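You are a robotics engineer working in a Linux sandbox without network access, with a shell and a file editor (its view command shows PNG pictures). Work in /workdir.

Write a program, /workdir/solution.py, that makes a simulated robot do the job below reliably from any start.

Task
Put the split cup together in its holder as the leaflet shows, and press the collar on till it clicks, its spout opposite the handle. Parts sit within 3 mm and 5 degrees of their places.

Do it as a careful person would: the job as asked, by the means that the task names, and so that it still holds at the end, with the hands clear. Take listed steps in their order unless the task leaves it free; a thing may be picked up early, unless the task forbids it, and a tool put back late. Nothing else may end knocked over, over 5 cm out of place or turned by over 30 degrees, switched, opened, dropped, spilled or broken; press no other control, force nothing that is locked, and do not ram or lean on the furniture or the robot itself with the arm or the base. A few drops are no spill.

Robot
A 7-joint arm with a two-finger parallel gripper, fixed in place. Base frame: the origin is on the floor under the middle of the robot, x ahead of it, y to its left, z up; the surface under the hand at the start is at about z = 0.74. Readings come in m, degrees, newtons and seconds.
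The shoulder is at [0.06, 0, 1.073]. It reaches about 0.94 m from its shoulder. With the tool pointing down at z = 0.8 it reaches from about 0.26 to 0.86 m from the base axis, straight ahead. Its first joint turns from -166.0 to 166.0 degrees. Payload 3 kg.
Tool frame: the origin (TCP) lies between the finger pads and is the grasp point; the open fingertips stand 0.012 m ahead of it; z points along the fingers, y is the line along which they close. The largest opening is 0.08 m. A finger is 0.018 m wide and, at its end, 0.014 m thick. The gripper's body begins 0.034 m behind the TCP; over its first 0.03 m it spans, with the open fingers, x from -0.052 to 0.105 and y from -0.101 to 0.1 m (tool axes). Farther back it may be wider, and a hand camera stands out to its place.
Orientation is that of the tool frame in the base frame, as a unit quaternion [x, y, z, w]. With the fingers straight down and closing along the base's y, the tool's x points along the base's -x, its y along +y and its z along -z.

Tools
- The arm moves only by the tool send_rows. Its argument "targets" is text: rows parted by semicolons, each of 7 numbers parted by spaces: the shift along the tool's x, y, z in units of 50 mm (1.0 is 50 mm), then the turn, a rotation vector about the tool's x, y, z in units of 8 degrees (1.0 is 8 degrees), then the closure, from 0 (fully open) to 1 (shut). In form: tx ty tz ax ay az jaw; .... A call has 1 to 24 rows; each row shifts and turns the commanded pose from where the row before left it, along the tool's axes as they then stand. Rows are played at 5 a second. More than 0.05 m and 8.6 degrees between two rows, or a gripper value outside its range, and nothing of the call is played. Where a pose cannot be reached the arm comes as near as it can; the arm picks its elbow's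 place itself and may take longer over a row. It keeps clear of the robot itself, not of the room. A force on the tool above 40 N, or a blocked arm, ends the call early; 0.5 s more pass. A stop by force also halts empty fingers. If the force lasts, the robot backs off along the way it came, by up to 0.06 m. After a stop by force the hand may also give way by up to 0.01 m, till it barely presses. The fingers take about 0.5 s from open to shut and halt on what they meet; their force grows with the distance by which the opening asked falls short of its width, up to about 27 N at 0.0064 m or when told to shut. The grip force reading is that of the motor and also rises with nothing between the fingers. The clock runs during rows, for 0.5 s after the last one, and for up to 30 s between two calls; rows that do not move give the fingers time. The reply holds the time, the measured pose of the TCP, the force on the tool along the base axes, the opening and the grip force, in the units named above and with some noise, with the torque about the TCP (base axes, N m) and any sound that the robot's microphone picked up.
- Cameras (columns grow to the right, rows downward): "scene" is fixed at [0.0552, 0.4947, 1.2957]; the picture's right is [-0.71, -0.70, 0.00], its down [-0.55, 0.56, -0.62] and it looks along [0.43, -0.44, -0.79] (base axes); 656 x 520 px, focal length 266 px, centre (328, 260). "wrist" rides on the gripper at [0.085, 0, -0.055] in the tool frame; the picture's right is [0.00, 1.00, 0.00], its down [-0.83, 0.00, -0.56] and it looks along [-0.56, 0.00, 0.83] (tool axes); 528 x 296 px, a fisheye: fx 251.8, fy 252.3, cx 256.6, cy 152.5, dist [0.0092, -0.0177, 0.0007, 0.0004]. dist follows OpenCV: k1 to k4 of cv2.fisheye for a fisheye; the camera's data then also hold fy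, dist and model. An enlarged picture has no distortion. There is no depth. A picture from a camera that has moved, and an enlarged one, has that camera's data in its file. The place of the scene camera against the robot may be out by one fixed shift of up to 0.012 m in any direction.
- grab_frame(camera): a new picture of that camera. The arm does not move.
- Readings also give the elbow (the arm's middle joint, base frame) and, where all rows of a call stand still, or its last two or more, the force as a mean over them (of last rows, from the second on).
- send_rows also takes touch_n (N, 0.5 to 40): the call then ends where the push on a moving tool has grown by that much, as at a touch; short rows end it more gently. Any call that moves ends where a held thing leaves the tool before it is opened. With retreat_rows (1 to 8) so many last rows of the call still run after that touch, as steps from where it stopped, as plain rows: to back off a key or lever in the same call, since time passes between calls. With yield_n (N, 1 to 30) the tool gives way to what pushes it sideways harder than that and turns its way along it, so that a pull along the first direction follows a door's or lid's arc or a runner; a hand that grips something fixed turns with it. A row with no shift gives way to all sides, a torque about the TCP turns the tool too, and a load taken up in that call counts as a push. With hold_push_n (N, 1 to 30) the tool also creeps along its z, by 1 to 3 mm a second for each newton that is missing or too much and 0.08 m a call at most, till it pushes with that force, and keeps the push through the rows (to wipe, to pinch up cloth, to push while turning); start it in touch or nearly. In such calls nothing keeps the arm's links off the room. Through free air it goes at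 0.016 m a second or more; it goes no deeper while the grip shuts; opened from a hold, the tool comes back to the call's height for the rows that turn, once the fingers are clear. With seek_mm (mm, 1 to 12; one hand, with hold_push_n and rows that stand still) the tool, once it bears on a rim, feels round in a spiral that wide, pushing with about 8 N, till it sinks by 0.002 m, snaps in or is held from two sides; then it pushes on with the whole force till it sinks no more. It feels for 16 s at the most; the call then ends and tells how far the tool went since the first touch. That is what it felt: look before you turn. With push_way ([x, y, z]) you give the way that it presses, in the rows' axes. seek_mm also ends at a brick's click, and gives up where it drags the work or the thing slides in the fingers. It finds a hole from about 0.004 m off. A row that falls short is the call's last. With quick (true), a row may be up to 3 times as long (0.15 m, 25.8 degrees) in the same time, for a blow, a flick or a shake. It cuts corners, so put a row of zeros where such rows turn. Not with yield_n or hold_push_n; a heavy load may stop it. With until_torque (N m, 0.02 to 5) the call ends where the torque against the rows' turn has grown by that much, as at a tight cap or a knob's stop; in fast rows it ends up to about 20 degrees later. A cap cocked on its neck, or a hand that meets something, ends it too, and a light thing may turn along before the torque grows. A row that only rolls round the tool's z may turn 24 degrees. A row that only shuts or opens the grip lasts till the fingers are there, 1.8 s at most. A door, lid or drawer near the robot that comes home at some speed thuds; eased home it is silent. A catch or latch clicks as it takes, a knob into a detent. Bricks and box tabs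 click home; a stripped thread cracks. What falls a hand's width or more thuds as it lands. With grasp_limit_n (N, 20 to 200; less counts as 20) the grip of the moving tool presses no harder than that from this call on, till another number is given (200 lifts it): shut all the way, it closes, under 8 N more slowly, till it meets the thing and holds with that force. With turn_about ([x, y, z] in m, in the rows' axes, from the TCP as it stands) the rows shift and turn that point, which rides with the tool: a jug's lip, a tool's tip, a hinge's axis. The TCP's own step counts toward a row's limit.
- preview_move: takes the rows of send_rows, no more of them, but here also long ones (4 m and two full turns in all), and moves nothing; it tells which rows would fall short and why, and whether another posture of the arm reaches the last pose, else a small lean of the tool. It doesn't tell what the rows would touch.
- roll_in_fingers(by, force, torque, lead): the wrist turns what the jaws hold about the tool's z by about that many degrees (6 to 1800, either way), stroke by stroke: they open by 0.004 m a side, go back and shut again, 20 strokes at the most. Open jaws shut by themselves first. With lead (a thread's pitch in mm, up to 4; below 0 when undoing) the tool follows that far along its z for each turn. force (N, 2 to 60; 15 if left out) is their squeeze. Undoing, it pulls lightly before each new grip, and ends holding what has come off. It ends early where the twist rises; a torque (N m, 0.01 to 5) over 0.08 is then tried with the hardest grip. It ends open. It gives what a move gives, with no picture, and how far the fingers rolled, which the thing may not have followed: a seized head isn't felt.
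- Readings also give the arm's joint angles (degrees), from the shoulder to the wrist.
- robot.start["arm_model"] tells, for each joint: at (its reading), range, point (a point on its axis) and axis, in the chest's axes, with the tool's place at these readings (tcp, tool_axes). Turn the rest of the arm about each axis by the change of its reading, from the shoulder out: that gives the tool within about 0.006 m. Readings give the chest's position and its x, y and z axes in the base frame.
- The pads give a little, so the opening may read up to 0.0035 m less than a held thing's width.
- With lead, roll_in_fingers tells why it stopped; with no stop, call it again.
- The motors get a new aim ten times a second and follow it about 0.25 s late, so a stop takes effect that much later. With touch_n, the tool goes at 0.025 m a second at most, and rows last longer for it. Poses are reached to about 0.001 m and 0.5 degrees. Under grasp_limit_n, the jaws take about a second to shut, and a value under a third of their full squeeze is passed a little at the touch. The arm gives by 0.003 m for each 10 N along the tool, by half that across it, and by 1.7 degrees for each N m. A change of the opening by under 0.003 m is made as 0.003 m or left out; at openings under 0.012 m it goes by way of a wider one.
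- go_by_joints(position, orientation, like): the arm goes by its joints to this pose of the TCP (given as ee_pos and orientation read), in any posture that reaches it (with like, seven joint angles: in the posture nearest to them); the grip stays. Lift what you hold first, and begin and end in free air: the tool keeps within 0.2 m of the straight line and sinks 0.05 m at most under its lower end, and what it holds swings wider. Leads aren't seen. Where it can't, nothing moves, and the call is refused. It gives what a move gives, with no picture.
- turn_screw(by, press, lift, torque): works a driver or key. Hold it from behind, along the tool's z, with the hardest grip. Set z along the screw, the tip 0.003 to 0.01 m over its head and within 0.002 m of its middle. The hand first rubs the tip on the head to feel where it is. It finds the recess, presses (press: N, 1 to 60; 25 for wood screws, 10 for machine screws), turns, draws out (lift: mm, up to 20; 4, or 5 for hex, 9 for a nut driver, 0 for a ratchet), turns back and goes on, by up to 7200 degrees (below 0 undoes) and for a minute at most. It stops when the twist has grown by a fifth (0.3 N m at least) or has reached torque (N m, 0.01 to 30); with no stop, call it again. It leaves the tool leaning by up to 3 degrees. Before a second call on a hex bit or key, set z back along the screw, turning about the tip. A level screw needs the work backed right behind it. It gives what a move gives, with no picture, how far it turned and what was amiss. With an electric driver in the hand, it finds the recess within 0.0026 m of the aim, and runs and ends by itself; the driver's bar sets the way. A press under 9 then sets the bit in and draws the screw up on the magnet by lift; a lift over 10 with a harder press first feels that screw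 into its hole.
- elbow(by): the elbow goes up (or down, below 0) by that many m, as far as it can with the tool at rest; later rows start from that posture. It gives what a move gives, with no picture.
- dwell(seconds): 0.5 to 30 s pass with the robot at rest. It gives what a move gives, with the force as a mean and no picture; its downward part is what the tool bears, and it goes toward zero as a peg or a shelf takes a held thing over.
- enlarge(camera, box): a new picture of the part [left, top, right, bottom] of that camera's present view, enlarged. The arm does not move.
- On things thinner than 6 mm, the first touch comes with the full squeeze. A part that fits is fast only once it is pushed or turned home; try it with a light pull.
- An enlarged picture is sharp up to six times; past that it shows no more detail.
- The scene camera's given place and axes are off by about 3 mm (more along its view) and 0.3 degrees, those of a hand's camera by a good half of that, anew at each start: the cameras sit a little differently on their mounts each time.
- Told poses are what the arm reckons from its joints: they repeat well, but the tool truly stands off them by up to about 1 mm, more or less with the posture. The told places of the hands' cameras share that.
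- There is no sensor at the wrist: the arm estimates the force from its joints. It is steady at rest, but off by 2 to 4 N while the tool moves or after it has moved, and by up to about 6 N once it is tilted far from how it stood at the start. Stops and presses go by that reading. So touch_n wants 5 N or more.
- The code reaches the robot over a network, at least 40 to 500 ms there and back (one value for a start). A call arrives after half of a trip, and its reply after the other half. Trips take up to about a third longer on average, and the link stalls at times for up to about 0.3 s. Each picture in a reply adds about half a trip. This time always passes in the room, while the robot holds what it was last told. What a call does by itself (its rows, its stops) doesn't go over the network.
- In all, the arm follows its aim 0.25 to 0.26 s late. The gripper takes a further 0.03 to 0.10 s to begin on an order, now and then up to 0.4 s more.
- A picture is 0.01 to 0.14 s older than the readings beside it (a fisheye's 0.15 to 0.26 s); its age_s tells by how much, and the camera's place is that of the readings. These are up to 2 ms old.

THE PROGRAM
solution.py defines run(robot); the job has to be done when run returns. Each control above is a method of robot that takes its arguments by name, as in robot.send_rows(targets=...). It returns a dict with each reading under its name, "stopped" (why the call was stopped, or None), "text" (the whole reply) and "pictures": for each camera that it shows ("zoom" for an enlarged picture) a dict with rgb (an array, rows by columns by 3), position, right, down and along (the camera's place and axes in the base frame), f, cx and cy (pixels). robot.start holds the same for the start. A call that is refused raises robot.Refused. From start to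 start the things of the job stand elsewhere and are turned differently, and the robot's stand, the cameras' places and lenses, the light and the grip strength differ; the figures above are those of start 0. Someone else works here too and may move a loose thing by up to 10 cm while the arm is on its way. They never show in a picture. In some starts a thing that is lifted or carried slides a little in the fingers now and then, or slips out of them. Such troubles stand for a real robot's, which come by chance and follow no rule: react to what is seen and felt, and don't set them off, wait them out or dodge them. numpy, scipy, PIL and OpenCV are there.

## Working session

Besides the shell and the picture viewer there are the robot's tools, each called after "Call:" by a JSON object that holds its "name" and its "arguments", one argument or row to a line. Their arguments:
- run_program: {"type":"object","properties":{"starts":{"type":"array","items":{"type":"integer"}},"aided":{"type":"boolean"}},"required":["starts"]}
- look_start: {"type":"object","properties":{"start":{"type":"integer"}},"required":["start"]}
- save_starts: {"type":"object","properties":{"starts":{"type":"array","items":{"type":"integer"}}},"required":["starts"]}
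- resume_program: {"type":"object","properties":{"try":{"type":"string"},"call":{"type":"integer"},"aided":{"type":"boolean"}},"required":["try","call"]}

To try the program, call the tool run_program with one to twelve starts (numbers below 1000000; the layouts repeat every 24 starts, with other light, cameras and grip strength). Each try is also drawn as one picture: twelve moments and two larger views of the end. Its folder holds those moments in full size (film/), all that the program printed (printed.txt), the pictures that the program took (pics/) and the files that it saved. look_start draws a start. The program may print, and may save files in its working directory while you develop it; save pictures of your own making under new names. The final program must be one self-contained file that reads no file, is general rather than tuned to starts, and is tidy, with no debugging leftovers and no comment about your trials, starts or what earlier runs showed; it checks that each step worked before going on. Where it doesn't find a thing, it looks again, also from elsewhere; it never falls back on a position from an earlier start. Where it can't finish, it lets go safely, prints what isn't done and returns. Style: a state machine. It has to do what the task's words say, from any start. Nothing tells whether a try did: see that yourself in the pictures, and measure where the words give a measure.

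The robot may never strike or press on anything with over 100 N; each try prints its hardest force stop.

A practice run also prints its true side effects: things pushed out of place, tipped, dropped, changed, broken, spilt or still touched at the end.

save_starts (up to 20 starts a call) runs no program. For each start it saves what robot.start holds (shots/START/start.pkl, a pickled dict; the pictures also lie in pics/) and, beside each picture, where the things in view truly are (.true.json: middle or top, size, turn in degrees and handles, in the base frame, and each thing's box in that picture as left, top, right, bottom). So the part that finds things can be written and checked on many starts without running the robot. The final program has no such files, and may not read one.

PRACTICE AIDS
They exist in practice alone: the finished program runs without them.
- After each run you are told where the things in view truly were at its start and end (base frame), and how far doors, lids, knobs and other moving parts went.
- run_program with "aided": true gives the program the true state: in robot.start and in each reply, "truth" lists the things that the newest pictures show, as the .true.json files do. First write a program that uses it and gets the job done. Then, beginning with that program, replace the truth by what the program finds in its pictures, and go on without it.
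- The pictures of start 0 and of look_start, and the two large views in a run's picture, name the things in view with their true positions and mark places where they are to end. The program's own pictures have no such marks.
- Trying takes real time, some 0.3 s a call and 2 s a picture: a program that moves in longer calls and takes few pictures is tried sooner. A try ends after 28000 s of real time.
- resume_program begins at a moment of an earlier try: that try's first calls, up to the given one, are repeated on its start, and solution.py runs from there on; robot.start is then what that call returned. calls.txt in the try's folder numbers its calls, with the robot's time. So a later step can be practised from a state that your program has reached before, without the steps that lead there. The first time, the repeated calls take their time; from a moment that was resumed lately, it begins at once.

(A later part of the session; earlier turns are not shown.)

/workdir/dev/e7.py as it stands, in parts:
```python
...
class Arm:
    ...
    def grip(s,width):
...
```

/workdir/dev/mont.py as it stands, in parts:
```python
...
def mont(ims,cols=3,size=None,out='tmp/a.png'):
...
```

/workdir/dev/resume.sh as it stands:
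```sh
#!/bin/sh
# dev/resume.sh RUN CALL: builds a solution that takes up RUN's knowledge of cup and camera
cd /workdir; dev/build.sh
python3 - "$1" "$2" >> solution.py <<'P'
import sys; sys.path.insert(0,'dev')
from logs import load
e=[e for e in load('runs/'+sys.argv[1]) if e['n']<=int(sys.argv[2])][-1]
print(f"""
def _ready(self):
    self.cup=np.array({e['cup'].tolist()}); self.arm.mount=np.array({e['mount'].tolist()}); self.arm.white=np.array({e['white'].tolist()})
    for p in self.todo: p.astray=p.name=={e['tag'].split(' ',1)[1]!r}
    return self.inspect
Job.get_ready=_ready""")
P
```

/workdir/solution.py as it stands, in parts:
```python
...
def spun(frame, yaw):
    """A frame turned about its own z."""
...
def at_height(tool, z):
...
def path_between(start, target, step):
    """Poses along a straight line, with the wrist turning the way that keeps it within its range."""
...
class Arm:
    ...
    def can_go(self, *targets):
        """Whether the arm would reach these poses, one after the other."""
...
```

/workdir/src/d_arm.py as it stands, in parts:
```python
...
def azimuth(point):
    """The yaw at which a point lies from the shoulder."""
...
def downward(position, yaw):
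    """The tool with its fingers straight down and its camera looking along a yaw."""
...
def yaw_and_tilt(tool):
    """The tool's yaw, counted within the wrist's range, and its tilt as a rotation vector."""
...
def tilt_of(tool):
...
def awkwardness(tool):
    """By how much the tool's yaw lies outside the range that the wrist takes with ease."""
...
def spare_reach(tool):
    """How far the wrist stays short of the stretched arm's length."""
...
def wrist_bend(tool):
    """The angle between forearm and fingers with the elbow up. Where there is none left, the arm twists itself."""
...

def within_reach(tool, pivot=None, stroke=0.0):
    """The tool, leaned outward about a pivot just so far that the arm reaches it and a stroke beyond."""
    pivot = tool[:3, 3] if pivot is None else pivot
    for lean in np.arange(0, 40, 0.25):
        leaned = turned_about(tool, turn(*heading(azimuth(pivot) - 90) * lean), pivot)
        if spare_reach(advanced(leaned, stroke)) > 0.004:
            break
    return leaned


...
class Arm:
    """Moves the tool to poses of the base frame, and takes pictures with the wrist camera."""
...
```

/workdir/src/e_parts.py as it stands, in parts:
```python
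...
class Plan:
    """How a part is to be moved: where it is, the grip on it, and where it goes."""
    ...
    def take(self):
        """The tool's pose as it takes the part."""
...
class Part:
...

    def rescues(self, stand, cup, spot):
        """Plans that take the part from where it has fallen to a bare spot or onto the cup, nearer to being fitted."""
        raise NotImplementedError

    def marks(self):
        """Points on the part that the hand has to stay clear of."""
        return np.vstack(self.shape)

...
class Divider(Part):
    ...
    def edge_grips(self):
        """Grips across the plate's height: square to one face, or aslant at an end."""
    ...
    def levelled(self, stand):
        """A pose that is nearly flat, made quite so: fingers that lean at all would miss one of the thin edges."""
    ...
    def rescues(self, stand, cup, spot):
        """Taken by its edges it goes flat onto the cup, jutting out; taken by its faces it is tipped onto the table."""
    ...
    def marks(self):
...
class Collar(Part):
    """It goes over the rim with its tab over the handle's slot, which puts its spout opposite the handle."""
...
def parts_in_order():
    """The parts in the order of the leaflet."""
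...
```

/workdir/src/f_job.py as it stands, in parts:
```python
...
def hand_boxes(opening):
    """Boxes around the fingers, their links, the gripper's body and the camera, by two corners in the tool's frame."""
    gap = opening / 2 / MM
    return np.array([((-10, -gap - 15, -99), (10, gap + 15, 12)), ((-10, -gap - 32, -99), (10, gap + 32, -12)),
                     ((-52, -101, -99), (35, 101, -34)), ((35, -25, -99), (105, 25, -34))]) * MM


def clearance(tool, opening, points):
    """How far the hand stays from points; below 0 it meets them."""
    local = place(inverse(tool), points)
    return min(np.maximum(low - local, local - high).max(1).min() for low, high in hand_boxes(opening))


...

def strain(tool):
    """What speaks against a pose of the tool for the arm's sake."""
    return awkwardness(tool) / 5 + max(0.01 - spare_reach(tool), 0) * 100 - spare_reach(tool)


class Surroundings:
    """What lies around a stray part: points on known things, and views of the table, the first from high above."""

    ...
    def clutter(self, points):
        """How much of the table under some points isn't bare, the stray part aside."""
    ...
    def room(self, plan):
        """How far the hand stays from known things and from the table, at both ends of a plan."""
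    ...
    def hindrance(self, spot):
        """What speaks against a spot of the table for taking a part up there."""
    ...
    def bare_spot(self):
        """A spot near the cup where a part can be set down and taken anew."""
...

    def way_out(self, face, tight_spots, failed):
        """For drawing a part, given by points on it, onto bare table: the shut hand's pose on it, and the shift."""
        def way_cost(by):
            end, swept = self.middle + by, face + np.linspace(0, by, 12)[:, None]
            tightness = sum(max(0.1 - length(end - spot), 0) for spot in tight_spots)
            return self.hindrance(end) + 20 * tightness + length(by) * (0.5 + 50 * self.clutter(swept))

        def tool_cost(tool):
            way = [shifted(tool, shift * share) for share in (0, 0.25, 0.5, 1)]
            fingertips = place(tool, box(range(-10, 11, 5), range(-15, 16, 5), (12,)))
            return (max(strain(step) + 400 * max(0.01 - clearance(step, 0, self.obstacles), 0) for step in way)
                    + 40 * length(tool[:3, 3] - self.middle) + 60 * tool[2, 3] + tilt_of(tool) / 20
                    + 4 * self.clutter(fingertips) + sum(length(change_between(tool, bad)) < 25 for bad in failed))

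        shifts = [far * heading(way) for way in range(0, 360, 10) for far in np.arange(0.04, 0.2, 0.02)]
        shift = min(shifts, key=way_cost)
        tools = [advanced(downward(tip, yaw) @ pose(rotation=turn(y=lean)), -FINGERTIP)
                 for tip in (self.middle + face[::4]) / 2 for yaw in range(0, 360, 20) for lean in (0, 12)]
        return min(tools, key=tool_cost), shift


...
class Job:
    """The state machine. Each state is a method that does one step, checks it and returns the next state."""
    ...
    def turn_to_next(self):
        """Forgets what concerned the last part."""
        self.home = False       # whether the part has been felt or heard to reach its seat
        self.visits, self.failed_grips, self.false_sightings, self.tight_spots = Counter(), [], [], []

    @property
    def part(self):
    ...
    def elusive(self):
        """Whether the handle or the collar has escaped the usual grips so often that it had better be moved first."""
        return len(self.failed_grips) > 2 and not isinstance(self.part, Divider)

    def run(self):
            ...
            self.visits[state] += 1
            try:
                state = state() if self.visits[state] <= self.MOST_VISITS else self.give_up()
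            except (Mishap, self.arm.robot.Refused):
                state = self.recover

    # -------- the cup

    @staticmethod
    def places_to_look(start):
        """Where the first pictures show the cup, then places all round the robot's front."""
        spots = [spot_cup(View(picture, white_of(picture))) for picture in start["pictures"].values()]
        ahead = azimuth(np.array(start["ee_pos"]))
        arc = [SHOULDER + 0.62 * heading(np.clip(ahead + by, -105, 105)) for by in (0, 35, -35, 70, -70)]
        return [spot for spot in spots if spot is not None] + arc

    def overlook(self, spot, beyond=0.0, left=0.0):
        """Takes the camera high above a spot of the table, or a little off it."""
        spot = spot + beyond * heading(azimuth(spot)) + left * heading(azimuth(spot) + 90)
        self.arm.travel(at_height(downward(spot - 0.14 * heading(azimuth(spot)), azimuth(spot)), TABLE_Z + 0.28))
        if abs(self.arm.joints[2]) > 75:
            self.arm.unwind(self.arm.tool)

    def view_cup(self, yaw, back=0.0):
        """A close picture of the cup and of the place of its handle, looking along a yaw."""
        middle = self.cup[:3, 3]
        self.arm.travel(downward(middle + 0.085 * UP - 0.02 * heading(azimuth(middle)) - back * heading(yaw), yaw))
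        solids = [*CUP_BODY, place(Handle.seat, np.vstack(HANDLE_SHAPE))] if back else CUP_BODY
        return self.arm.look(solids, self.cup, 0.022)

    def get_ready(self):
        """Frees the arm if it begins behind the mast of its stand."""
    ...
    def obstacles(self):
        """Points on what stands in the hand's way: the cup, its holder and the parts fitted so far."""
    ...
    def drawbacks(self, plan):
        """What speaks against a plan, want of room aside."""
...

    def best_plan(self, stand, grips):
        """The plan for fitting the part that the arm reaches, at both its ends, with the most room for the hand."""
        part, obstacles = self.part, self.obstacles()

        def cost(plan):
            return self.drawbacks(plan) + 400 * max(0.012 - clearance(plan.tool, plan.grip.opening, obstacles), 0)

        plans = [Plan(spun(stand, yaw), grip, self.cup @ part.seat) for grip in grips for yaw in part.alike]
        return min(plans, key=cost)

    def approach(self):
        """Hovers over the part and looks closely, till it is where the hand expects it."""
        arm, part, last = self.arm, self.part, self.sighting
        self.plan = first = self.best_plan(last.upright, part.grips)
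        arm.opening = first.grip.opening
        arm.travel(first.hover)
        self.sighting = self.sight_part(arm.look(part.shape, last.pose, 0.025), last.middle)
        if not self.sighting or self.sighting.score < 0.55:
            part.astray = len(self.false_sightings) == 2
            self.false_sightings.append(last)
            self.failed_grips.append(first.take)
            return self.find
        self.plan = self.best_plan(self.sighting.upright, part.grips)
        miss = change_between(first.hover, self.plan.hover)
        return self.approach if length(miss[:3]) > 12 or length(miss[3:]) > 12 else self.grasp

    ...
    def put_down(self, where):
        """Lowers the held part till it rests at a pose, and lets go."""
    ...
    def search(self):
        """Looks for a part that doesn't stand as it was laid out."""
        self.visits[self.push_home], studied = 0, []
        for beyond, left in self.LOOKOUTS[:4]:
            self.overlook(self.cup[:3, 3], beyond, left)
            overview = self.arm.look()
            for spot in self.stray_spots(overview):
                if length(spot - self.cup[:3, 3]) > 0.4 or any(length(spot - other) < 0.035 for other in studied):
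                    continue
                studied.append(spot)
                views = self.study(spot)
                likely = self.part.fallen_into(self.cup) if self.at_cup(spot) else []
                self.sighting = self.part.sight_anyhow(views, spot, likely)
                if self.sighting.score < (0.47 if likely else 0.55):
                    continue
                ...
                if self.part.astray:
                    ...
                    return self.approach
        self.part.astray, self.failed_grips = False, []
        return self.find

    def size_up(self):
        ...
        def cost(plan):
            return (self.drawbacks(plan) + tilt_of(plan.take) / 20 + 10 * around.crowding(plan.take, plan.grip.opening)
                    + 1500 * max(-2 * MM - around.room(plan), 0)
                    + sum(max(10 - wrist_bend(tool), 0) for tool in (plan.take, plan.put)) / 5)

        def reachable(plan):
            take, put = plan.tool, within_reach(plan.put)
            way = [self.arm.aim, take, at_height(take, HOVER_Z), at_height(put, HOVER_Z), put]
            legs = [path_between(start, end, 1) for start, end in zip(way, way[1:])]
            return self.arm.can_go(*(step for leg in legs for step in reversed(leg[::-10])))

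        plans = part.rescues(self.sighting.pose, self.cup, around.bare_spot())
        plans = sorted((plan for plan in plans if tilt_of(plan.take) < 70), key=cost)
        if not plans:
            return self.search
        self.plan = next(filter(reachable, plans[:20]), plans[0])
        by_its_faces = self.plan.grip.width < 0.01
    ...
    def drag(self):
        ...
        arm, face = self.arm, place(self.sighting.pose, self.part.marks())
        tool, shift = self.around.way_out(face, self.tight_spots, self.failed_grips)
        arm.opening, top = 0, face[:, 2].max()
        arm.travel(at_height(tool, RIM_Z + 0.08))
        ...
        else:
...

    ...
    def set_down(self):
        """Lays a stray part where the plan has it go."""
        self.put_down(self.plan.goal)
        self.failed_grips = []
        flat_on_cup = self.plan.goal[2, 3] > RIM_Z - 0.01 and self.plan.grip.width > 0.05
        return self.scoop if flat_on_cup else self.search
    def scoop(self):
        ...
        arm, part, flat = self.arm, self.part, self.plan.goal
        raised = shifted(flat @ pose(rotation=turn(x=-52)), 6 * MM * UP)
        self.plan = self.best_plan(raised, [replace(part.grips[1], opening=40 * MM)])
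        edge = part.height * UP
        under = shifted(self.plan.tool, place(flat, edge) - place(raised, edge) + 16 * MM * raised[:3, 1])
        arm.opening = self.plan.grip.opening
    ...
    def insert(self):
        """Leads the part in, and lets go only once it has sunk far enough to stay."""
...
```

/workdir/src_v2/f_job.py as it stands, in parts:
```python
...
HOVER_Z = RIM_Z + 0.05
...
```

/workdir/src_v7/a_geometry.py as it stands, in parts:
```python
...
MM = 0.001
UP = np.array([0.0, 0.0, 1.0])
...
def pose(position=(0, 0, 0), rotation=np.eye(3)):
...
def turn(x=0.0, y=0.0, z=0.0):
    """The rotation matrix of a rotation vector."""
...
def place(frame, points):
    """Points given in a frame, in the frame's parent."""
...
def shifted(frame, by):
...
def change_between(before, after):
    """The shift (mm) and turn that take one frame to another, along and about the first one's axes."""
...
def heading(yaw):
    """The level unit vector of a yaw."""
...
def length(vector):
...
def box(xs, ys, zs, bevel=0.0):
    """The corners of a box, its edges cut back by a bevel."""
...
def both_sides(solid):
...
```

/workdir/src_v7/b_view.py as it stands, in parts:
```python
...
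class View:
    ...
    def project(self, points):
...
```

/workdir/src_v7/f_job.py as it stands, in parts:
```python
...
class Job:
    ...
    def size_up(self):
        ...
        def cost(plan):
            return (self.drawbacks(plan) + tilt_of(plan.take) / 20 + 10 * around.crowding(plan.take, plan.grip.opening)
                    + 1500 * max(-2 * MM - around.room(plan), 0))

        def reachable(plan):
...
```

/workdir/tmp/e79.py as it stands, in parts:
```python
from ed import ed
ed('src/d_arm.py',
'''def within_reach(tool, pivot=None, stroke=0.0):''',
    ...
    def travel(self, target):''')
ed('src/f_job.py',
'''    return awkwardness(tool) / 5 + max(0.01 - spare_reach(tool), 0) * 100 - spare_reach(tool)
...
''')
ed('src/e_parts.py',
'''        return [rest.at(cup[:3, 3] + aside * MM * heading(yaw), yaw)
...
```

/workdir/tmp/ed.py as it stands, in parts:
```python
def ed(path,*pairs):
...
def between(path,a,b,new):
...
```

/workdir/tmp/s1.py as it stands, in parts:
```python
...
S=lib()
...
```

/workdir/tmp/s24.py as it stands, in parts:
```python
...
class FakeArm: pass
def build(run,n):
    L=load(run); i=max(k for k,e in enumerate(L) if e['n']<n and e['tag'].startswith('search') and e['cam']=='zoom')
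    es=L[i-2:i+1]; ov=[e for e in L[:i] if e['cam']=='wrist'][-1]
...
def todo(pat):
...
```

```bash
cd /workdir && cat dev/logs.py; sed -i "s|    L=load(run); i=max(k for k,e in enumerate(L) if e\['n'\]<n and|    L=load(run); R=pickle.load(open(run+'/log.pkl','rb')); i=max(k for k,e in enumerate(R) if e['n']<=n and|" tmp/s24.py; python3 tmp/s24.py
```

```text
import sys,pickle,json,glob,cv2,numpy as np
sys.path.insert(0,'/workdir/dev')
from mont import mont
def pic(run,e):
    f=f"{run}/pics/{e['n']:03d}_{e['cam']}"
    c=json.load(open(f+'.json'))
    for k in ('position','right','down','along','dist'):
        if k in c: c[k]=np.array(c[k])
    c['rgb']=cv2.imread(f+'.png')[:,:,::-1].copy()
    return c
def load(run):
    L=pickle.load(open(run+'/log.pkl','rb'))
    files=sorted(glob.glob(run+'/pics/*.png'),key=lambda f:int(f.split('/')[-1].split('_')[0]))
    files=[f for f in files if not f.split('/')[-1].startswith('000')]
    if len(files)==len(L)+1: files=files[1:]
    if len(files)==len(L):
        for e,f in zip(L,files): e['n']=int(f.split('/')[-1].split('_')[0])
    else: print('count mismatch',run,len(files),len(L))
    return L
if __name__=='__main__':
    ims=[]
    for spec in sys.argv[3:]:
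        run,tags=spec.split(':'); L=load(run)
        for tag in tags.split(','):
            k=0
            if '#' in tag: tag,k=tag.split('#'); k=int(k)
            e=[e for e in L if e['tag'].startswith(tag)][k]
            im=pic(run,e)['rgb']; cv2.putText(im,f"{run[-7:]} {e['tag']}",(4,18),0,0.6,(255,0,0),2); ims.append(im)
    mont(ims,int(sys.argv[1]),int(sys.argv[2]))
t93 n177 [ 95. 776. 741.] up-yaw 33 0.87
drag -0.006063478644319643 0.005819407869591009 0.0020922978425883 123.11254039467883
[ 0. 10. 29.] tilt 0 yaw 123 clr -7.6/-0.0 tab -0.0 strain -0.0/-0.0 crowd 0.22 spare 22
[ 0. 10. 29.] tilt 0 yaw 123 clr -7.6/-0.0 tab -0.0 strain -0.0/-0.1 crowd 0.22 spare 22
[ 0. 10. 29.] tilt 0 yaw 303 clr -13.9/-0.0 tab -0.0 strain 7.5/5.1 crowd 0.22 spare 22
[ 0. 10. 29.] tilt 0 yaw 303 clr -13.9/-0.0 tab -0.0 strain 7.5/-0.1 crowd 0.22 spare 22
[-20.  10.  29.] tilt 0 yaw 123 clr -16.9/-0.0 tab -0.0 strain -0.0/-0.0 crowd 0.70 spare 38
[-20.  10.  29.] tilt 0 yaw 123 clr -16.9/-0.0 tab -0.0 strain -0.0/-0.1 crowd 0.70 spare 38
[-20.  10.  29.] tilt 0 yaw 303 clr -22.0/-0.0 tab -0.0 strain 7.7/4.9 crowd 0.70 spare 38
[-20.  10.  29.] tilt 0 yaw 303 clr -22.0/-0.0 tab -0.0 strain 7.7/-0.1 crowd 0.70 spare 38
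[20. 10. 29.] tilt 0 yaw 123 clr -6.1/-0.0 tab -0.0 strain 0.4/0.5 crowd 0.00 spare 6
[20. 10. 29.] tilt 0 yaw 123 clr -6.1/-0.0 tab -0.0 strain 0.4/-0.1 crowd 0.00 spare 6
[20. 10. 29.] tilt 0 yaw 303 clr 6.1/-0.0 tab -0.0 strain 7.8/5.9 crowd 0.00 spare 6
[20. 10. 29.] tilt 0 yaw 303 clr 6.1/-0.0 tab -0.0 strain 7.8/-0.1 crowd 0.00 spare 6
[35.  5. 29.] tilt 40 yaw 123 clr 22.4/-6.2 tab -9.5 strain 14.8/10.9 crowd 0.00 spare -137
[35.  5. 29.] tilt 40 yaw 123 clr 22.4/-6.4 tab -9.5 strain 14.8/9.8 crowd 0.00 spare -137
[35.  5. 29.] tilt 40 yaw 303 clr 22.4/-6.2 tab -35.4 strain 22.1/16.4 crowd 0.00 spare -137
[35.  5. 29.] tilt 40 yaw 303 clr 22.4/-6.4 tab -35.4 strain 22.1/9.8 crowd 0.00 spare -137
[-35.   5.  29.] tilt 40 yaw 123 clr -32.2/-6.4 tab -35.4 strain -0.1/-0.1 crowd 0.93 spare 118
[-35.   5.  29.] tilt 40 yaw 123 clr -32.2/-6.3 tab -35.4 strain -0.1/-0.2 crowd 0.93 spare 118
[-35.   5.  29.] tilt 40 yaw 303 clr -31.3/-6.4 tab -9.5 strain 7.7/4.6 crowd 0.93 spare 118
[-35.   5.  29.] tilt 40 yaw 303 clr -31.3/-6.3 tab -9.5 strain 7.7/-0.2 crowd 0.93 spare 118
```

```bash
cd /workdir && rm -rf src_v8 && cp -r src src_v8 && cd tmp && python3 - <<'E'
from ed import ed, between
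between('src/f_job.py','    def way_out(self','''        def tool_cost(tool):''','''    def way_out(self, face, plans, tight_spots, failed):
        """For drawing a part, given by points on it, to where a plan has room: the shut hand's pose, and the shift."""
        takes = {plan.take.round(4).tobytes(): plan for plan in plans if tilt_of(plan.take) < 25}.values()

        def hardship(plan, by):
            tool, opening = shifted(plan.take, by), plan.grip.opening
            return (strain(tool) + 10 * self.clutter(place(tool, finger_room(opening)))
                    + 400 * max(0.01 - clearance(tool, opening, self.obstacles), 0))

        def way_cost(by):
            end = self.middle + by
            blocked = np.maximum.accumulate([self.clutter(face + step) > 0.05 for step in np.linspace(0, by, 12)])
            shove = length(by) * blocked.mean()
            tightness = sum(max(0.1 - length(end - spot), 0) for spot in tight_spots)
            return (self.hindrance(end) + min((hardship(plan, by) for plan in takes), default=0) + 20 * tightness
                    + 0.5 * length(by) + 10 * shove + 100 * max(shove - 0.025, 0))

''')
ed('src/f_job.py',
'''def clearance(tool, opening, points):''','''def finger_room(opening):
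    """Points that the fingertips take up, in the tool's frame."""
    gap = opening / 2 / MM
    return np.vstack(both_sides(box((-8, 0, 8), (gap + 2, gap + 8, gap + 13), (-8, 0, 8))))


def clearance(tool, opening, points):''',
'''        gap = opening / 2 / MM
        points = place(tool, np.vstack(both_sides(box((-8, 8), (gap + 2, gap + 13), (-8, 0, 8)))))
''','''        points = place(tool, finger_room(opening))
''',
'''            fingertips = place(tool, box(range(-10, 11, 5), range(-15, 16, 5), (12,)))
''','',
'''                    + 4 * self.clutter(fingertips) + sum(length(change_between(tool, bad)) < 25 for bad in failed))
''','''                    + 4 * self.clutter(place(tool, finger_room(0)))
                    + sum(length(change_between(tool, bad)) < 25 for bad in failed))
''',
'''np.arange(0.04, 0.2, 0.02)]''','''np.arange(0.02, 0.19, 0.02)]''',
'''        tool, shift = self.around.way_out(face, self.tight_spots, self.failed_grips)
''','''        plans = self.part.rescues(self.sighting.pose, self.cup, self.around.bare_spot())
        tool, shift = self.around.way_out(face, plans, self.tight_spots, self.failed_grips)
''')
E
cd .. && cat > tmp/s25.py <<'E'
import sys; sys.path.insert(0,'tmp')
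from s24 import *
def old_shift(A,face):
    def c(by):
        end,swept=A.middle+by,face+np.linspace(0,by,12)[:,None]
        return A.hindrance(end)+S.length(by)*(.5+50*A.clutter(swept))
    return min([far*S.heading(w) for w in range(0,360,10) for far in np.arange(.04,.2,.02)],key=c)
def one(a):
    run,n=a; ck='tmp/cache/%s_%d.pkl'%(run[5:],n)
    try:
        j,O=build(run,n)
    except Exception as e: return None
    A=j.around; face=S.place(j.sighting.pose,j.part.marks()); t=time.time()
    tool,sh=A.way_out(face,j.part.rescues(j.sighting.pose,j.cup,A.bare_spot()),[],[]); t=time.time()-t; o=old_shift(A,face)
    im=np.uint8(np.clip(O.rgb,0,255)).copy(); im=cv2.resize(im,None,fx=2,fy=2)
    for by,col in ((o,(255,0,0)),(sh,(0,0,255))):
        p=O.project(np.array([A.middle,A.middle+by]))*2; cv2.arrowedLine(im,tuple(map(int,p[0])),tuple(map(int,p[1])),col,2)
        h=cv2.convexHull(np.int32(O.project((face+by)*(1,1,0)+.742*S.UP)*2)); cv2.polylines(im,[h],True,col,1)
    c=np.int32(O.project(A.middle)*2); im=cv2.copyMakeBorder(im,300,300,300,300,0)[c[1]+300-210:c[1]+300+210,c[0]+300-260:c[0]+300+260].copy()
    cv2.putText(im,'%s %d %.0fs'%(run[5:],n,t),(4,18),0,.6,(255,0,255),2); return im
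if __name__=='__main__':
    T=todo(sys.argv[1]); print(len(T))
    with Pool() as P: ims=[i for i in P.map(one,T,1) if i is not None]
    mont(ims,4,440)
E
dev/build.sh; time python3 tmp/s25.py '07[469]_|06[036]_'
```

```text
1763 solution.py
17
real	1m0.785s
user	1m54.147s
sys	0m1.426s
```

View /workdir/tmp/a.png

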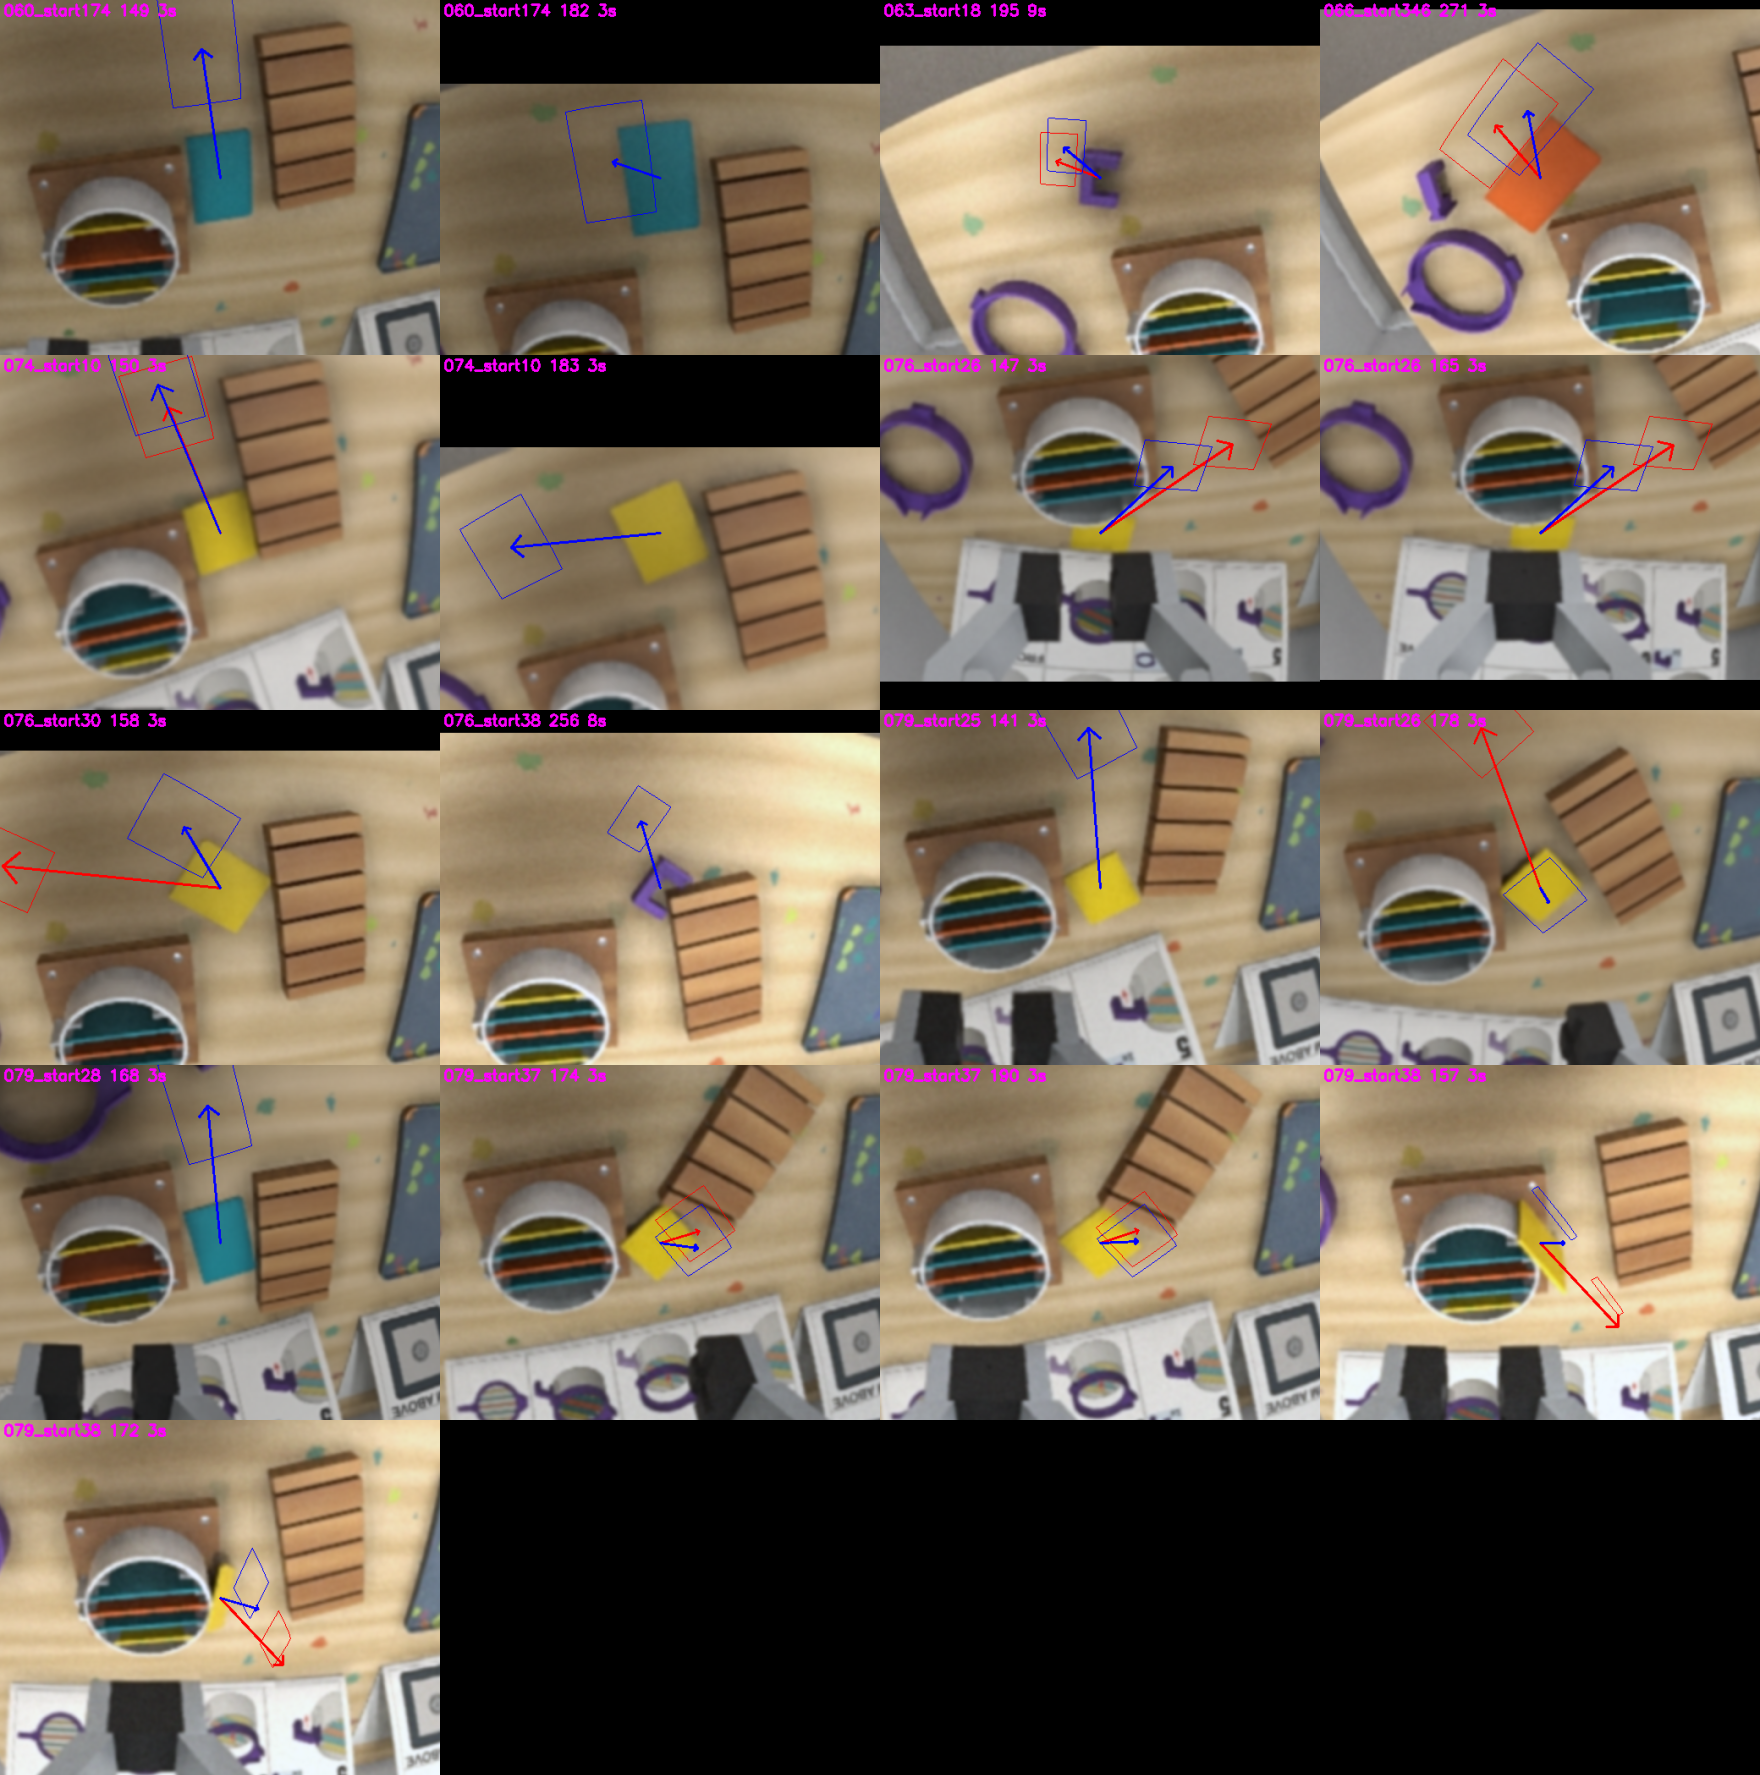

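```bash
cd /workdir && python3 - <<'E'
import sys; sys.path.insert(0,'tmp')
from s24 import *
C=S.Collar(); cup=S.pose((.205,.787,.808),S.turn(z=2)); stand=S.pose((.383-.0042,.771,.74),S.turn(z=-176))
j=S.Job.__new__(S.Job); j.cup=cup; P=S.parts_in_order(); j.done=P[:6]; j.todo=[C]; j.turn_to_next(); j.arm=FakeArm(); j.arm.tool=S.downward((.2,.65,1.02),78); ob=j.obstacles()
R=[]
for k,g in enumerate(C.grips):
    p=S.Plan(stand,g,cup@C.seat); rel=lambda t:S.yaw_and_tilt(t)[0]-S.azimuth(t[:3,3])
    c=j.drawbacks(p)+400*max(.012-S.clearance(p.tool,g.opening,ob),0)
    R.append((c,'angle %4d cost %.1f spare %3.0f %3.0f lean %.0f %.0f rel %4.0f %4.0f clr %.0f'%(-140+10*(k//2),c,1000*S.spare_reach(p.take),1000*S.spare_reach(p.put),S.tilt_of(p.tool),S.tilt_of(S.within_reach(p.put)),rel(p.take),rel(p.put),1000*S.clearance(p.tool,g.opening,ob))))
for c,s in sorted(R)[:22]: print(s)
E
grep -A22 "^find collar" runs/042_start1/out.txt | cut -c1-140
```

```text
angle  100 cost 6.7 spare  10 -45 lean 0 15 rel  -51  111 clr 31
angle  100 cost 6.7 spare  10 -45 lean 0 15 rel  129  -69 clr 14
angle   90 cost 6.9 spare  15 -48 lean 0 16 rel  -62  102 clr 26
angle  110 cost 6.9 spare   3 -41 lean 0 14 rel  -41  120 clr 23
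angle   90 cost 6.9 spare  15 -48 lean 0 16 rel  118  -78 clr 20
angle   70 cost 7.0 spare  21 -49 lean 0 16 rel   97  -97 clr 23
angle   80 cost 7.0 spare  19 -49 lean 0 17 rel  -72   92 clr 18
angle   80 cost 7.0 spare  19 -49 lean 0 17 rel  108  -88 clr 23
angle  120 cost 7.2 spare  -4 -35 lean 3 12 rel  -30  130 clr 17
angle  130 cost 7.4 spare -13 -29 lean 5 10 rel  -20  139 clr 16
angle  130 cost 7.5 spare -13 -29 lean 5 10 rel  160  -41 clr 16
angle  140 cost 7.5 spare -22 -21 lean 8 7 rel  -10  149 clr 23
angle  140 cost 7.6 spare -22 -21 lean 8 7 rel  170  -31 clr 23
angle   60 cost 8.6 spare  21 -47 lean 0 16 rel   86 -106 clr 21
angle  110 cost 8.8 spare   3 -41 lean 0 14 rel  139  -60 clr 8
angle  120 cost 9.1 spare  -4 -35 lean 3 12 rel  150  -50 clr 7
angle   70 cost 9.5 spare  21 -49 lean 0 16 rel  -83   83 clr 6
angle   50 cost 10.2 spare  20 -43 lean 0 14 rel   76 -116 clr 16
angle -100 cost 10.9 spare -86  61 lean 39 0 rel  105  -87 clr 14
angle -110 cost 11.3 spare -88  61 lean 40 0 rel   96  -98 clr 19
angle   60 cost 11.9 spare  21 -47 lean 0 16 rel  -94   74 clr -1
angle -130 cost 12.1 spare -87  55 lean 40 0 rel -103   60 clr 20
find collar #210 t396
   sight t0 [352.0, 681.0, 751.0] -176.0 0.87
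approach collar #212 t401
   sight t0 [351.0, 680.0, 752.0] -176.0 0.95
   grip [-19.0, -52.0, 24.0] -20.0 lean 0.0
grasp collar #214 t405
pinch collar #216 t412
   hold [-0.1, 0.0, -0.6, 0.1, 0.1, 0.0] w 0.0037 sup 0.81 ov 11.1
lift collar #218 t414
   hold [-0.6, 0.3, -0.8, -0.1, -0.2, 0.6] w 0.0034 sup 0.93 ov 11.0
align collar #221 t417
   hold [-0.3, -0.2, -0.5, -0.5, -0.4, 0.5] w 0.0034 sup 0.91 ov 11.6
insert collar #225 t425
   mouth [0.2, 0.1, 2.6]  [-0.2, -0.3, -0.1]
   mouth [-0.1, 0.6, -6.1]  [0.2, -0.0, -0.1]
inspect collar #231 t436
   cup [206.7, 787.1] 0.55 mount [-2.7, 2.1, 3.0]
press collar #235 t444
   touch [0.6, 0.5, -10.2] [-0.9, -1.4, -1.8]
   HEARD snap [-3.9, -14.8, 21.3]
inspect collar #244 t461
   cup [206.7, 787.1] 0.55 mount [-2.7, 2.1, 3.0]
finish  #246 t465
```

```bash
cd /workdir/tmp && python3 - <<'E'
from ed import ed, between
ed('src/f_job.py',
'''        self.home = False       # whether the part has been felt or heard to reach its seat
''','''        self.home = False       # whether the part has been felt or heard to reach its seat
        self.too_far = False    # whether, from where it stands, the arm could only bring it there aslant
''',
'''        """Whether the handle or the collar has escaped the usual grips so often that it had better be moved first."""
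        return len(self.failed_grips) > 2 and not isinstance(self.part, Divider)
''','''        """Whether the handle or the collar had better be moved first, as the usual grips fail or don't reach."""
        return (len(self.failed_grips) > 2 or self.too_far) and not isinstance(self.part, Divider)
''',
'''        miss = change_between(first.hover, self.plan.hover)
''','''        self.too_far = tilt_of(within_reach(self.plan.put)) > 8 and not self.visits[self.set_down]
        if self.elusive:
            return self.search
        miss = change_between(first.hover, self.plan.hover)
''',
'''        self.put_down(self.plan.goal)
        self.failed_grips = []
''','''        self.put_down(self.plan.goal)
        self.failed_grips, self.too_far = [], False
''',
'''        self.part.astray, self.failed_grips = False, []
''','''        self.part.astray, self.too_far, self.failed_grips = False, False, []
''',
'''    def best_plan(self, stand, grips):
        """The plan for fitting the part that the arm reaches, at both its ends, with the most room for the hand."""
''','''    def reachable(self, plan):
        """Whether the arm, from its present posture, would get to both ends of a plan."""
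        take, put = plan.tool, within_reach(plan.put)
        way = [self.arm.aim, take, at_height(take, HOVER_Z), at_height(put, HOVER_Z), put]
        legs = [path_between(start, end, 1) for start, end in zip(way, way[1:])]
        return self.arm.can_go(*(step for leg in legs for step in reversed(leg[::-10])))

    def plans(self, stand, grips):
        """The plans for fitting the part; first the one that is easiest for the arm and has most room for the hand."""
''',
'''        plans = [Plan(spun(stand, yaw), grip, self.cup @ part.seat) for grip in grips for yaw in part.alike]
        return min(plans, key=cost)
''','''        seat = self.cup @ part.seat
        return sorted((Plan(spun(stand, yaw), grip, seat) for grip in grips for yaw in part.alike), key=cost)
''',
'''first = self.best_plan(last.upright, part.grips)''','''first = self.plans(last.upright, part.grips)[0]''',
'''self.plan = self.best_plan(self.sighting.upright, part.grips)''','''self.plan = self.plans(self.sighting.upright, part.grips)[0]''',
'''        def reachable(plan):
            take, put = plan.tool, within_reach(plan.put)
            way = [self.arm.aim, take, at_height(take, HOVER_Z), at_height(put, HOVER_Z), put]
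            legs = [path_between(start, end, 1) for start, end in zip(way, way[1:])]
            return self.arm.can_go(*(step for leg in legs for step in reversed(leg[::-10])))

''','',
'''next(filter(reachable, plans[:20]), plans[0])''','''next(filter(self.reachable, plans[:20]), plans[0])''',
'''        self.plan = self.best_plan(raised, [replace(part.grips[1], opening=40 * MM)])
''','''        plans = self.plans(raised, [replace(part.grips[1], opening=40 * MM)])
        self.plan = next(filter(self.reachable, plans), plans[0])
''')
E
cd .. && grep -n best_plan src/*.py dev/*.py; awk 'length>120' src/*.py; sed -n 150,165p runs/079_start31/calls.txt | tr '\n' ';'; dev/resume.sh 079_start31 164; tail -8 solution.py | cut -c1-200
```

```text
150 222.5 s send_rows;151 224.6 s send_rows;152 225.6 s send_rows;153 229.6 s send_rows;154 230.5 s send_rows;155 231.7 s send_rows;156 232.6 s send_rows;157 233.6 s send_rows;158 235.4 s send_rows;159 236.4 s send_rows;160 237.3 s send_rows;161 240.3 s send_rows;162 240.4 s enlarge;163 244.4 s send_rows;164 244.5 s grab_frame;165 248.0 s send_rows;1769 solution.py
    except Exception: b.write(_tb.format_exc())
    finally: open('out.txt','w').write(b.getvalue()); _pk.dump(_LOG,open('log.pkl','wb')); print(*b.getvalue().splitlines()[-2:])

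def _ready(self):
    self.cup=np.array([[0.7059837955385477, 0.7082279862000556, 0.0, 0.5253006044345949], [-0.7082279862000556, 0.7059837955385477, -0.0, 0.3061177288717266], [-0.0, 0.0, 1.0, 0.808], [0.0, 0.0, 0.0, 
    for p in self.todo: p.astray=p.name=='long divider'
    return self.inspect
Job.get_ready=_ready
```

Call:
{"name": "resume_program", "arguments": {
  "try": "079_start31",
  "call": 164
}}

```text
start 31: the program ran to its end; ended at 1119 s after 455 calls; force stops 0; side effects: none; picture: runs/080_start31/film.png
truly, at the start (base frame, m): short divider middle [0.466, 0.462, 0.775], turned -80.0 degrees; medium divider middle [0.372, 0.445, 0.775], turned -80.0 degrees; long divider middle [0.498, 0.468, 0.775], turned -80.0 degrees; medium divider middle [0.435, 0.457, 0.775], turned -80.0 degrees; short divider middle [0.403, 0.451, 0.775], turned -80.0 degrees; slide-in handle middle [0.419, 0.151, 0.756], turned -106.0 degrees; spout collar middle [0.586, 0.122, 0.752], turned 61.0 degrees; split cup body middle [0.528, 0.302, 0.777], turned -45.0 degrees
truly, at the end (base frame, m): short divider middle [0.549, 0.329, 0.779], turned -45.0 degrees; medium divider middle [0.536, 0.317, 0.779], turned -45.0 degrees; long divider middle [0.525, 0.261, 0.809], turned 180.0 degrees; medium divider middle [0.513, 0.294, 0.779], turned -45.0 degrees; short divider middle [0.5, 0.281, 0.779], turned -45.0 degrees; slide-in handle middle [0.419, 0.151, 0.756], turned -106.0 degrees; spout collar middle [0.586, 0.122, 0.752], turned 61.0 degrees; split cup body middle [0.527, 0.302, 0.777], turned -45.0 degrees; slotted block middle [0.434, 0.457, 0.751], turned -80.0 degrees; split cup leaflet middle [0.713, 0.512,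 0.873], turned -54.0 degrees
Not done: long divider, medium divider, medium divider, short divider, short divider, handle, collar END t1119 calls 455
```

```bash
cd /workdir && sed -n 1,40p runs/080_start31/out.txt | cut -c1-170; python3 - <<'E'
import sys; sys.path.insert(0,'tmp')
from s24 import *
D=S.parts_in_order()[0]; cup=S.pose((.5253,.3061,.808),S.turn(z=-45))
j=S.Job.__new__(S.Job); j.cup=cup; P=S.parts_in_order(); j.done=P[1:5]; j.todo=[D]; j.turn_to_next(); j.arm=FakeArm(); j.arm.tool=S.downward((.52,.26,.86),180); ob=j.obstacles()
for side in (45,-45,135,-135,90,-90,0):
    flat=cup@S.pose((17*S.heading(side)+1.5*S.UP)*S.MM,S.turn(z=side+90)@S.turn(x=90))
    raised=S.shifted(flat@S.pose(rotation=S.turn(x=-52)),.006*S.UP)
    for p in j.plans(raised,[S.replace(D.grips[1],opening=.04)]):
        y,t=S.yaw_and_tilt(p.take); print(side,'rel %.0f tilt %.0f bend %.0f spare %.0f drawb %.1f clr %.0f'%(y-S.azimuth(p.take[:3,3]),S.length(t),S.wrist_bend(p.take),1000*S.spare_reach(p.take),j.drawbacks(p),1000*S.clearance(p.tool,.04,ob)))
E
```

```text
inspect long divider #0 t0 Q [-31.1, -39.2, 61.1, 144.4, 38.2, 63.1, -29.2]
   cup [525.3, 306.1] -45.09 mount [0.4, -0.2, -3.0]
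find long divider #2 t248 Q [-97.8, -23.4, 128.6, 127.5, 28.5, 41.1, -124.1]
search long divider #2 t248 Q [-97.8, -23.4, 128.6, 127.5, 28.5, 41.1, -124.1]
   sight t90 n180 [525.0, 260.0, 809.0] 180.0 0.89
size_up long divider #10 t264 Q [-97.5, -24.9, 127.7, 123.1, 28.6, 44.9, -121.8]
   plan [0.0, 10.0, 29.0] w 0.058 tilt 0.0 goal [525.0, 289.0, 810.0]
salvage long divider #11 t264 Q [-97.5, -24.9, 127.7, 123.1, 28.6, 44.9, -121.8]
set_down long divider #17 t286 Q [-108.6, -25.4, 139.6, 129.8, 29.8, 33.8, -171.1]
scoop long divider #23 t296 Q [-106.5, -24.2, 137.3, 129.8, 28.4, 35.1, -170.0]
   OFF [0.7, -13.7, 5.0, -10.0, -0.6, 0.4] [-141.5, -14.1, 163.4, 135.5, 59.6, 35.4, -208.4]
recover long divider #27 t300 Q [-141.3, -14.6, 163.4, 135.2, 60.0, 35.3, -208.5]
inspect long divider #28 t301 Q [-140.0, -11.7, 161.9, 135.9, 56.8, 36.2, -205.4]
   cup [525.3, 306.1] -45.09 mount [0.4, -0.2, -3.0]
find long divider #30 t304 Q [-96.5, -24.0, 127.3, 127.5, 29.9, 41.3, -124.7]
search long divider #30 t304 Q [-96.5, -24.0, 127.3, 127.5, 29.9, 41.3, -124.7]
   sight t91 n1 [526.0, 261.0, 810.0] 0.0 0.91
size_up long divider #38 t319 Q [-96.2, -25.4, 126.4, 123.5, 29.8, 44.7, -122.5]
   plan [0.0, 10.0, 29.0] w 0.058 tilt 0.0 goal [525.0, 289.0, 810.0]
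salvage long divider #39 t319 Q [-96.2, -25.4, 126.4, 123.5, 29.8, 44.7, -122.5]
set_down long divider #45 t341 Q [-108.0, -26.0, 139.0, 129.2, 30.8, 34.4, -172.1]
scoop long divider #52 t352 Q [-106.0, -24.7, 136.6, 129.5, 29.3, 35.8, -171.1]
   OFF [0.6, -13.9, 4.7, -10.0, 0.1, 0.2] [-141.0, -13.9, 163.1, 135.8, 60.4, 34.6, -208.8]
recover long divider #56 t355 Q [-140.9, -14.4, 163.2, 135.5, 60.8, 35.0, -208.8]
inspect long divider #57 t356 Q [-139.7, -11.7, 161.6, 136.1, 57.7, 35.9, -205.8]
   cup [525.3, 306.1] -45.09 mount [0.4, -0.2, -3.0]
find long divider #59 t359 Q [-96.0, -24.4, 126.9, 127.4, 29.6, 41.2, -124.4]
search long divider #59 t359 Q [-96.0, -24.4, 126.9, 127.4, 29.6, 41.2, -124.4]
   sight t90 n0 [526.0, 260.0, 810.0] 0.0 0.91
size_up long divider #67 t374 Q [-95.7, -25.7, 126.0, 123.5, 30.1, 44.7, -122.5]
   plan [0.0, 10.0, 29.0] w 0.058 tilt 0.0 goal [525.0, 289.0, 810.0]
salvage long divider #68 t374 Q [-95.7, -25.7, 126.0, 123.5, 30.1, 44.7, -122.5]
set_down long divider #74 t397 Q [-108.2, -25.8, 139.1, 129.4, 30.7, 34.1, -172.3]
scoop long divider #81 t407 Q [-105.7, -24.5, 136.5, 130.0, 29.3, 34.9, -170.8]
   OFF [0.8, -14.0, 4.4, -9.9, -0.2, 0.2] [-141.4, -13.9, 163.4, 135.7, 60.1, 34.9, -208.7]
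recover long divider #85 t411 Q [-141.3, -14.5, 163.4, 135.3, 60.6, 35.3, -208.9]
inspect long divider #86 t412 Q [-140.1, -11.7, 161.8, 136.0, 57.4, 36.3, -205.8]
   cup [525.3, 306.1] -45.09 mount [0.4, -0.2, -3.0]
find long divider #88 t415 Q [-97.2, -23.6, 128.1, 127.5, 28.8, 41.0, -123.7]
search long divider #88 t415 Q [-97.2, -23.6, 128.1, 127.5, 28.8, 41.0, -123.7]
45 rel 59 tilt 38 bend 80 spare 82 drawb 1.1 clr 20
45 rel -121 tilt 38 bend 80 spare 82 drawb 5.8 clr 20
-45 rel 151 tilt 38 bend 1 spare 318 drawb 0.6 clr 20
-45 rel -29 tilt 38 bend 1 spare 318 drawb 1.0 clr 20
135 rel 143 tilt 38 bend 66 spare 128 drawb 1.0 clr 20
135 rel -37 tilt 38 bend 66 spare 128 drawb 1.3 clr 20
-135 rel 54 tilt 38 bend -16 spare 367 drawb 0.8 clr 20
-135 rel -126 tilt 38 bend -16 spare 367 drawb 6.6 clr 20
90 rel 101 tilt 38 bend 87 spare 59 drawb 1.0 clr 20
90 rel -79 tilt 38 bend 87 spare 59 drawb 1.2 clr 20
-90 rel 103 tilt 38 bend -24 spare 387 drawb 0.6 clr 20
-90 rel -77 tilt 38 bend -24 spare 387 drawb 0.8 clr 20
0 rel 16 tilt 38 bend 47 spare 185 drawb 1.0 clr 20
0 rel 196 tilt 38 bend 47 spare 185 drawb 4.5 clr 20
```

```bash
cd /workdir/tmp && python3 - <<'E'
from ed import ed, between
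ed('src/f_job.py',
'''def strain(tool):
    """What speaks against a pose of the tool for the arm's sake."""
    return awkwardness(tool) / 5 + max(0.01 - spare_reach(tool), 0) * 100 - spare_reach(tool)


''','',
'''                    + 1500 * max(-2 * MM - around.room(plan), 0)
                    + sum(max(10 - wrist_bend(tool), 0) for tool in (plan.take, plan.put)) / 5)
''','''                    + 1500 * max(-2 * MM - around.room(plan), 0))
''',
'''        raised = shifted(flat @ pose(rotation=turn(x=-52)), 6 * MM * UP)
        plans = self.plans(raised, [replace(part.grips[1], opening=40 * MM)])
        self.plan = next(filter(self.reachable, plans), plans[0])
''','''        raised = part.raised(flat)
        plans = self.plans(raised, [replace(part.grips[1], opening=40 * MM)])
        plans = list(filter(self.reachable, plans)) or plans
        self.plan = plans[(self.visits[self.scoop] - 1) % len(plans)]
''')
ed('src/d_arm.py',
'''def within_reach(tool, pivot=None, stroke=0.0):''','''def strain(tool):
    """What speaks against a pose of the tool for the arm's sake."""
    spare = spare_reach(tool)
    return awkwardness(tool) / 5 + max(12 - wrist_bend(tool), 0) / 5 + max(0.01 - spare, 0) * 100 - spare


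def within_reach(tool, pivot=None, stroke=0.0):''')
ed('src/e_parts.py',
'''    def rescues(self, stand, cup, spot):
        """Taken by its edges it goes flat onto the cup, jutting out; taken by its faces it is tipped onto the table."""
        for face in (spun(self.levelled(stand), yaw) for yaw in self.alike):
            for grip, side in itertools.product(self.edge_grips(), (45, -45)):
                flat = pose((17 * heading(side) + 1.5 * UP) * MM, turn(z=side + 90) @ turn(x=90))
                yield Plan(face, grip, cup @ flat)
''','''    @staticmethod
    def raised(flat):
        """The pose to which it is scooped up from lying flat on the cup."""
        return shifted(flat @ pose(rotation=turn(x=-52)), 6 * MM * UP)

    def rescues(self, stand, cup, spot):
        """Taken by its edges it goes flat onto the cup, jutting out; taken by its faces it is tipped onto the table."""
        def scooping(flat):
            return min(strain(spun(self.raised(flat), yaw) @ self.grips[1].pose) for yaw in self.alike)

        on_cup = min((cup @ pose((17 * heading(side) + 1.5 * UP) * MM, turn(z=side + 90) @ turn(x=90))
                      for side in (45, -45)), key=scooping)
        for face in (spun(self.levelled(stand), yaw) for yaw in self.alike):
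            for grip in self.edge_grips():
                yield Plan(face, grip, on_cup)
''')
E
cd .. && cat >> dev/tail.py <<'E'
_can=Arm.can_go
def _can2(self,*t):
    r=_can(self,*t)
    if not r: print('   cannot go')
    return r
Arm.can_go=_can2
E
awk 'length>120' src/*.py; dev/resume.sh 079_start31 164
```

```text
1785 solution.py
```

Call:
{"name": "resume_program", "arguments": {
  "try": "079_start31",
  "call": 164
}}

```text
start 31: the program ran to its end; ended at 437 s after 113 calls; force stops 0; side effects: none; picture: runs/081_start31/film.png
truly, at the start (base frame, m): short divider middle [0.466, 0.462, 0.775], turned -80.0 degrees; medium divider middle [0.372, 0.445, 0.775], turned -80.0 degrees; long divider middle [0.498, 0.468, 0.775], turned -80.0 degrees; medium divider middle [0.435, 0.457, 0.775], turned -80.0 degrees; short divider middle [0.403, 0.451, 0.775], turned -80.0 degrees; slide-in handle middle [0.419, 0.151, 0.756], turned -106.0 degrees; spout collar middle [0.586, 0.122, 0.752], turned 61.0 degrees; split cup body middle [0.528, 0.302, 0.777], turned -45.0 degrees
truly, at the end (base frame, m): short divider middle [0.55, 0.329, 0.779], turned -45.0 degrees; medium divider middle [0.537, 0.318, 0.779], turned -45.0 degrees; long divider middle [0.525, 0.306, 0.779], turned -45.0 degrees; medium divider middle [0.513, 0.293, 0.779], turned -45.0 degrees; short divider middle [0.502, 0.281, 0.779], turned -45.0 degrees; slide-in handle middle [0.58, 0.252, 0.782], turned -45.0 degrees; spout collar middle [0.522, 0.309, 0.812], turned -45.0 degrees; split cup body middle [0.528, 0.303, 0.777], turned -45.0 degrees; slotted block middle [0.434, 0.457, 0.751], turned -80.0 degrees; split cup leaflet middle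 [0.713, 0.512, 0.873], turned -54.0 degrees
Done: the dividers and the handle are in their seats, and the collar has clicked. END t437 calls 113
```

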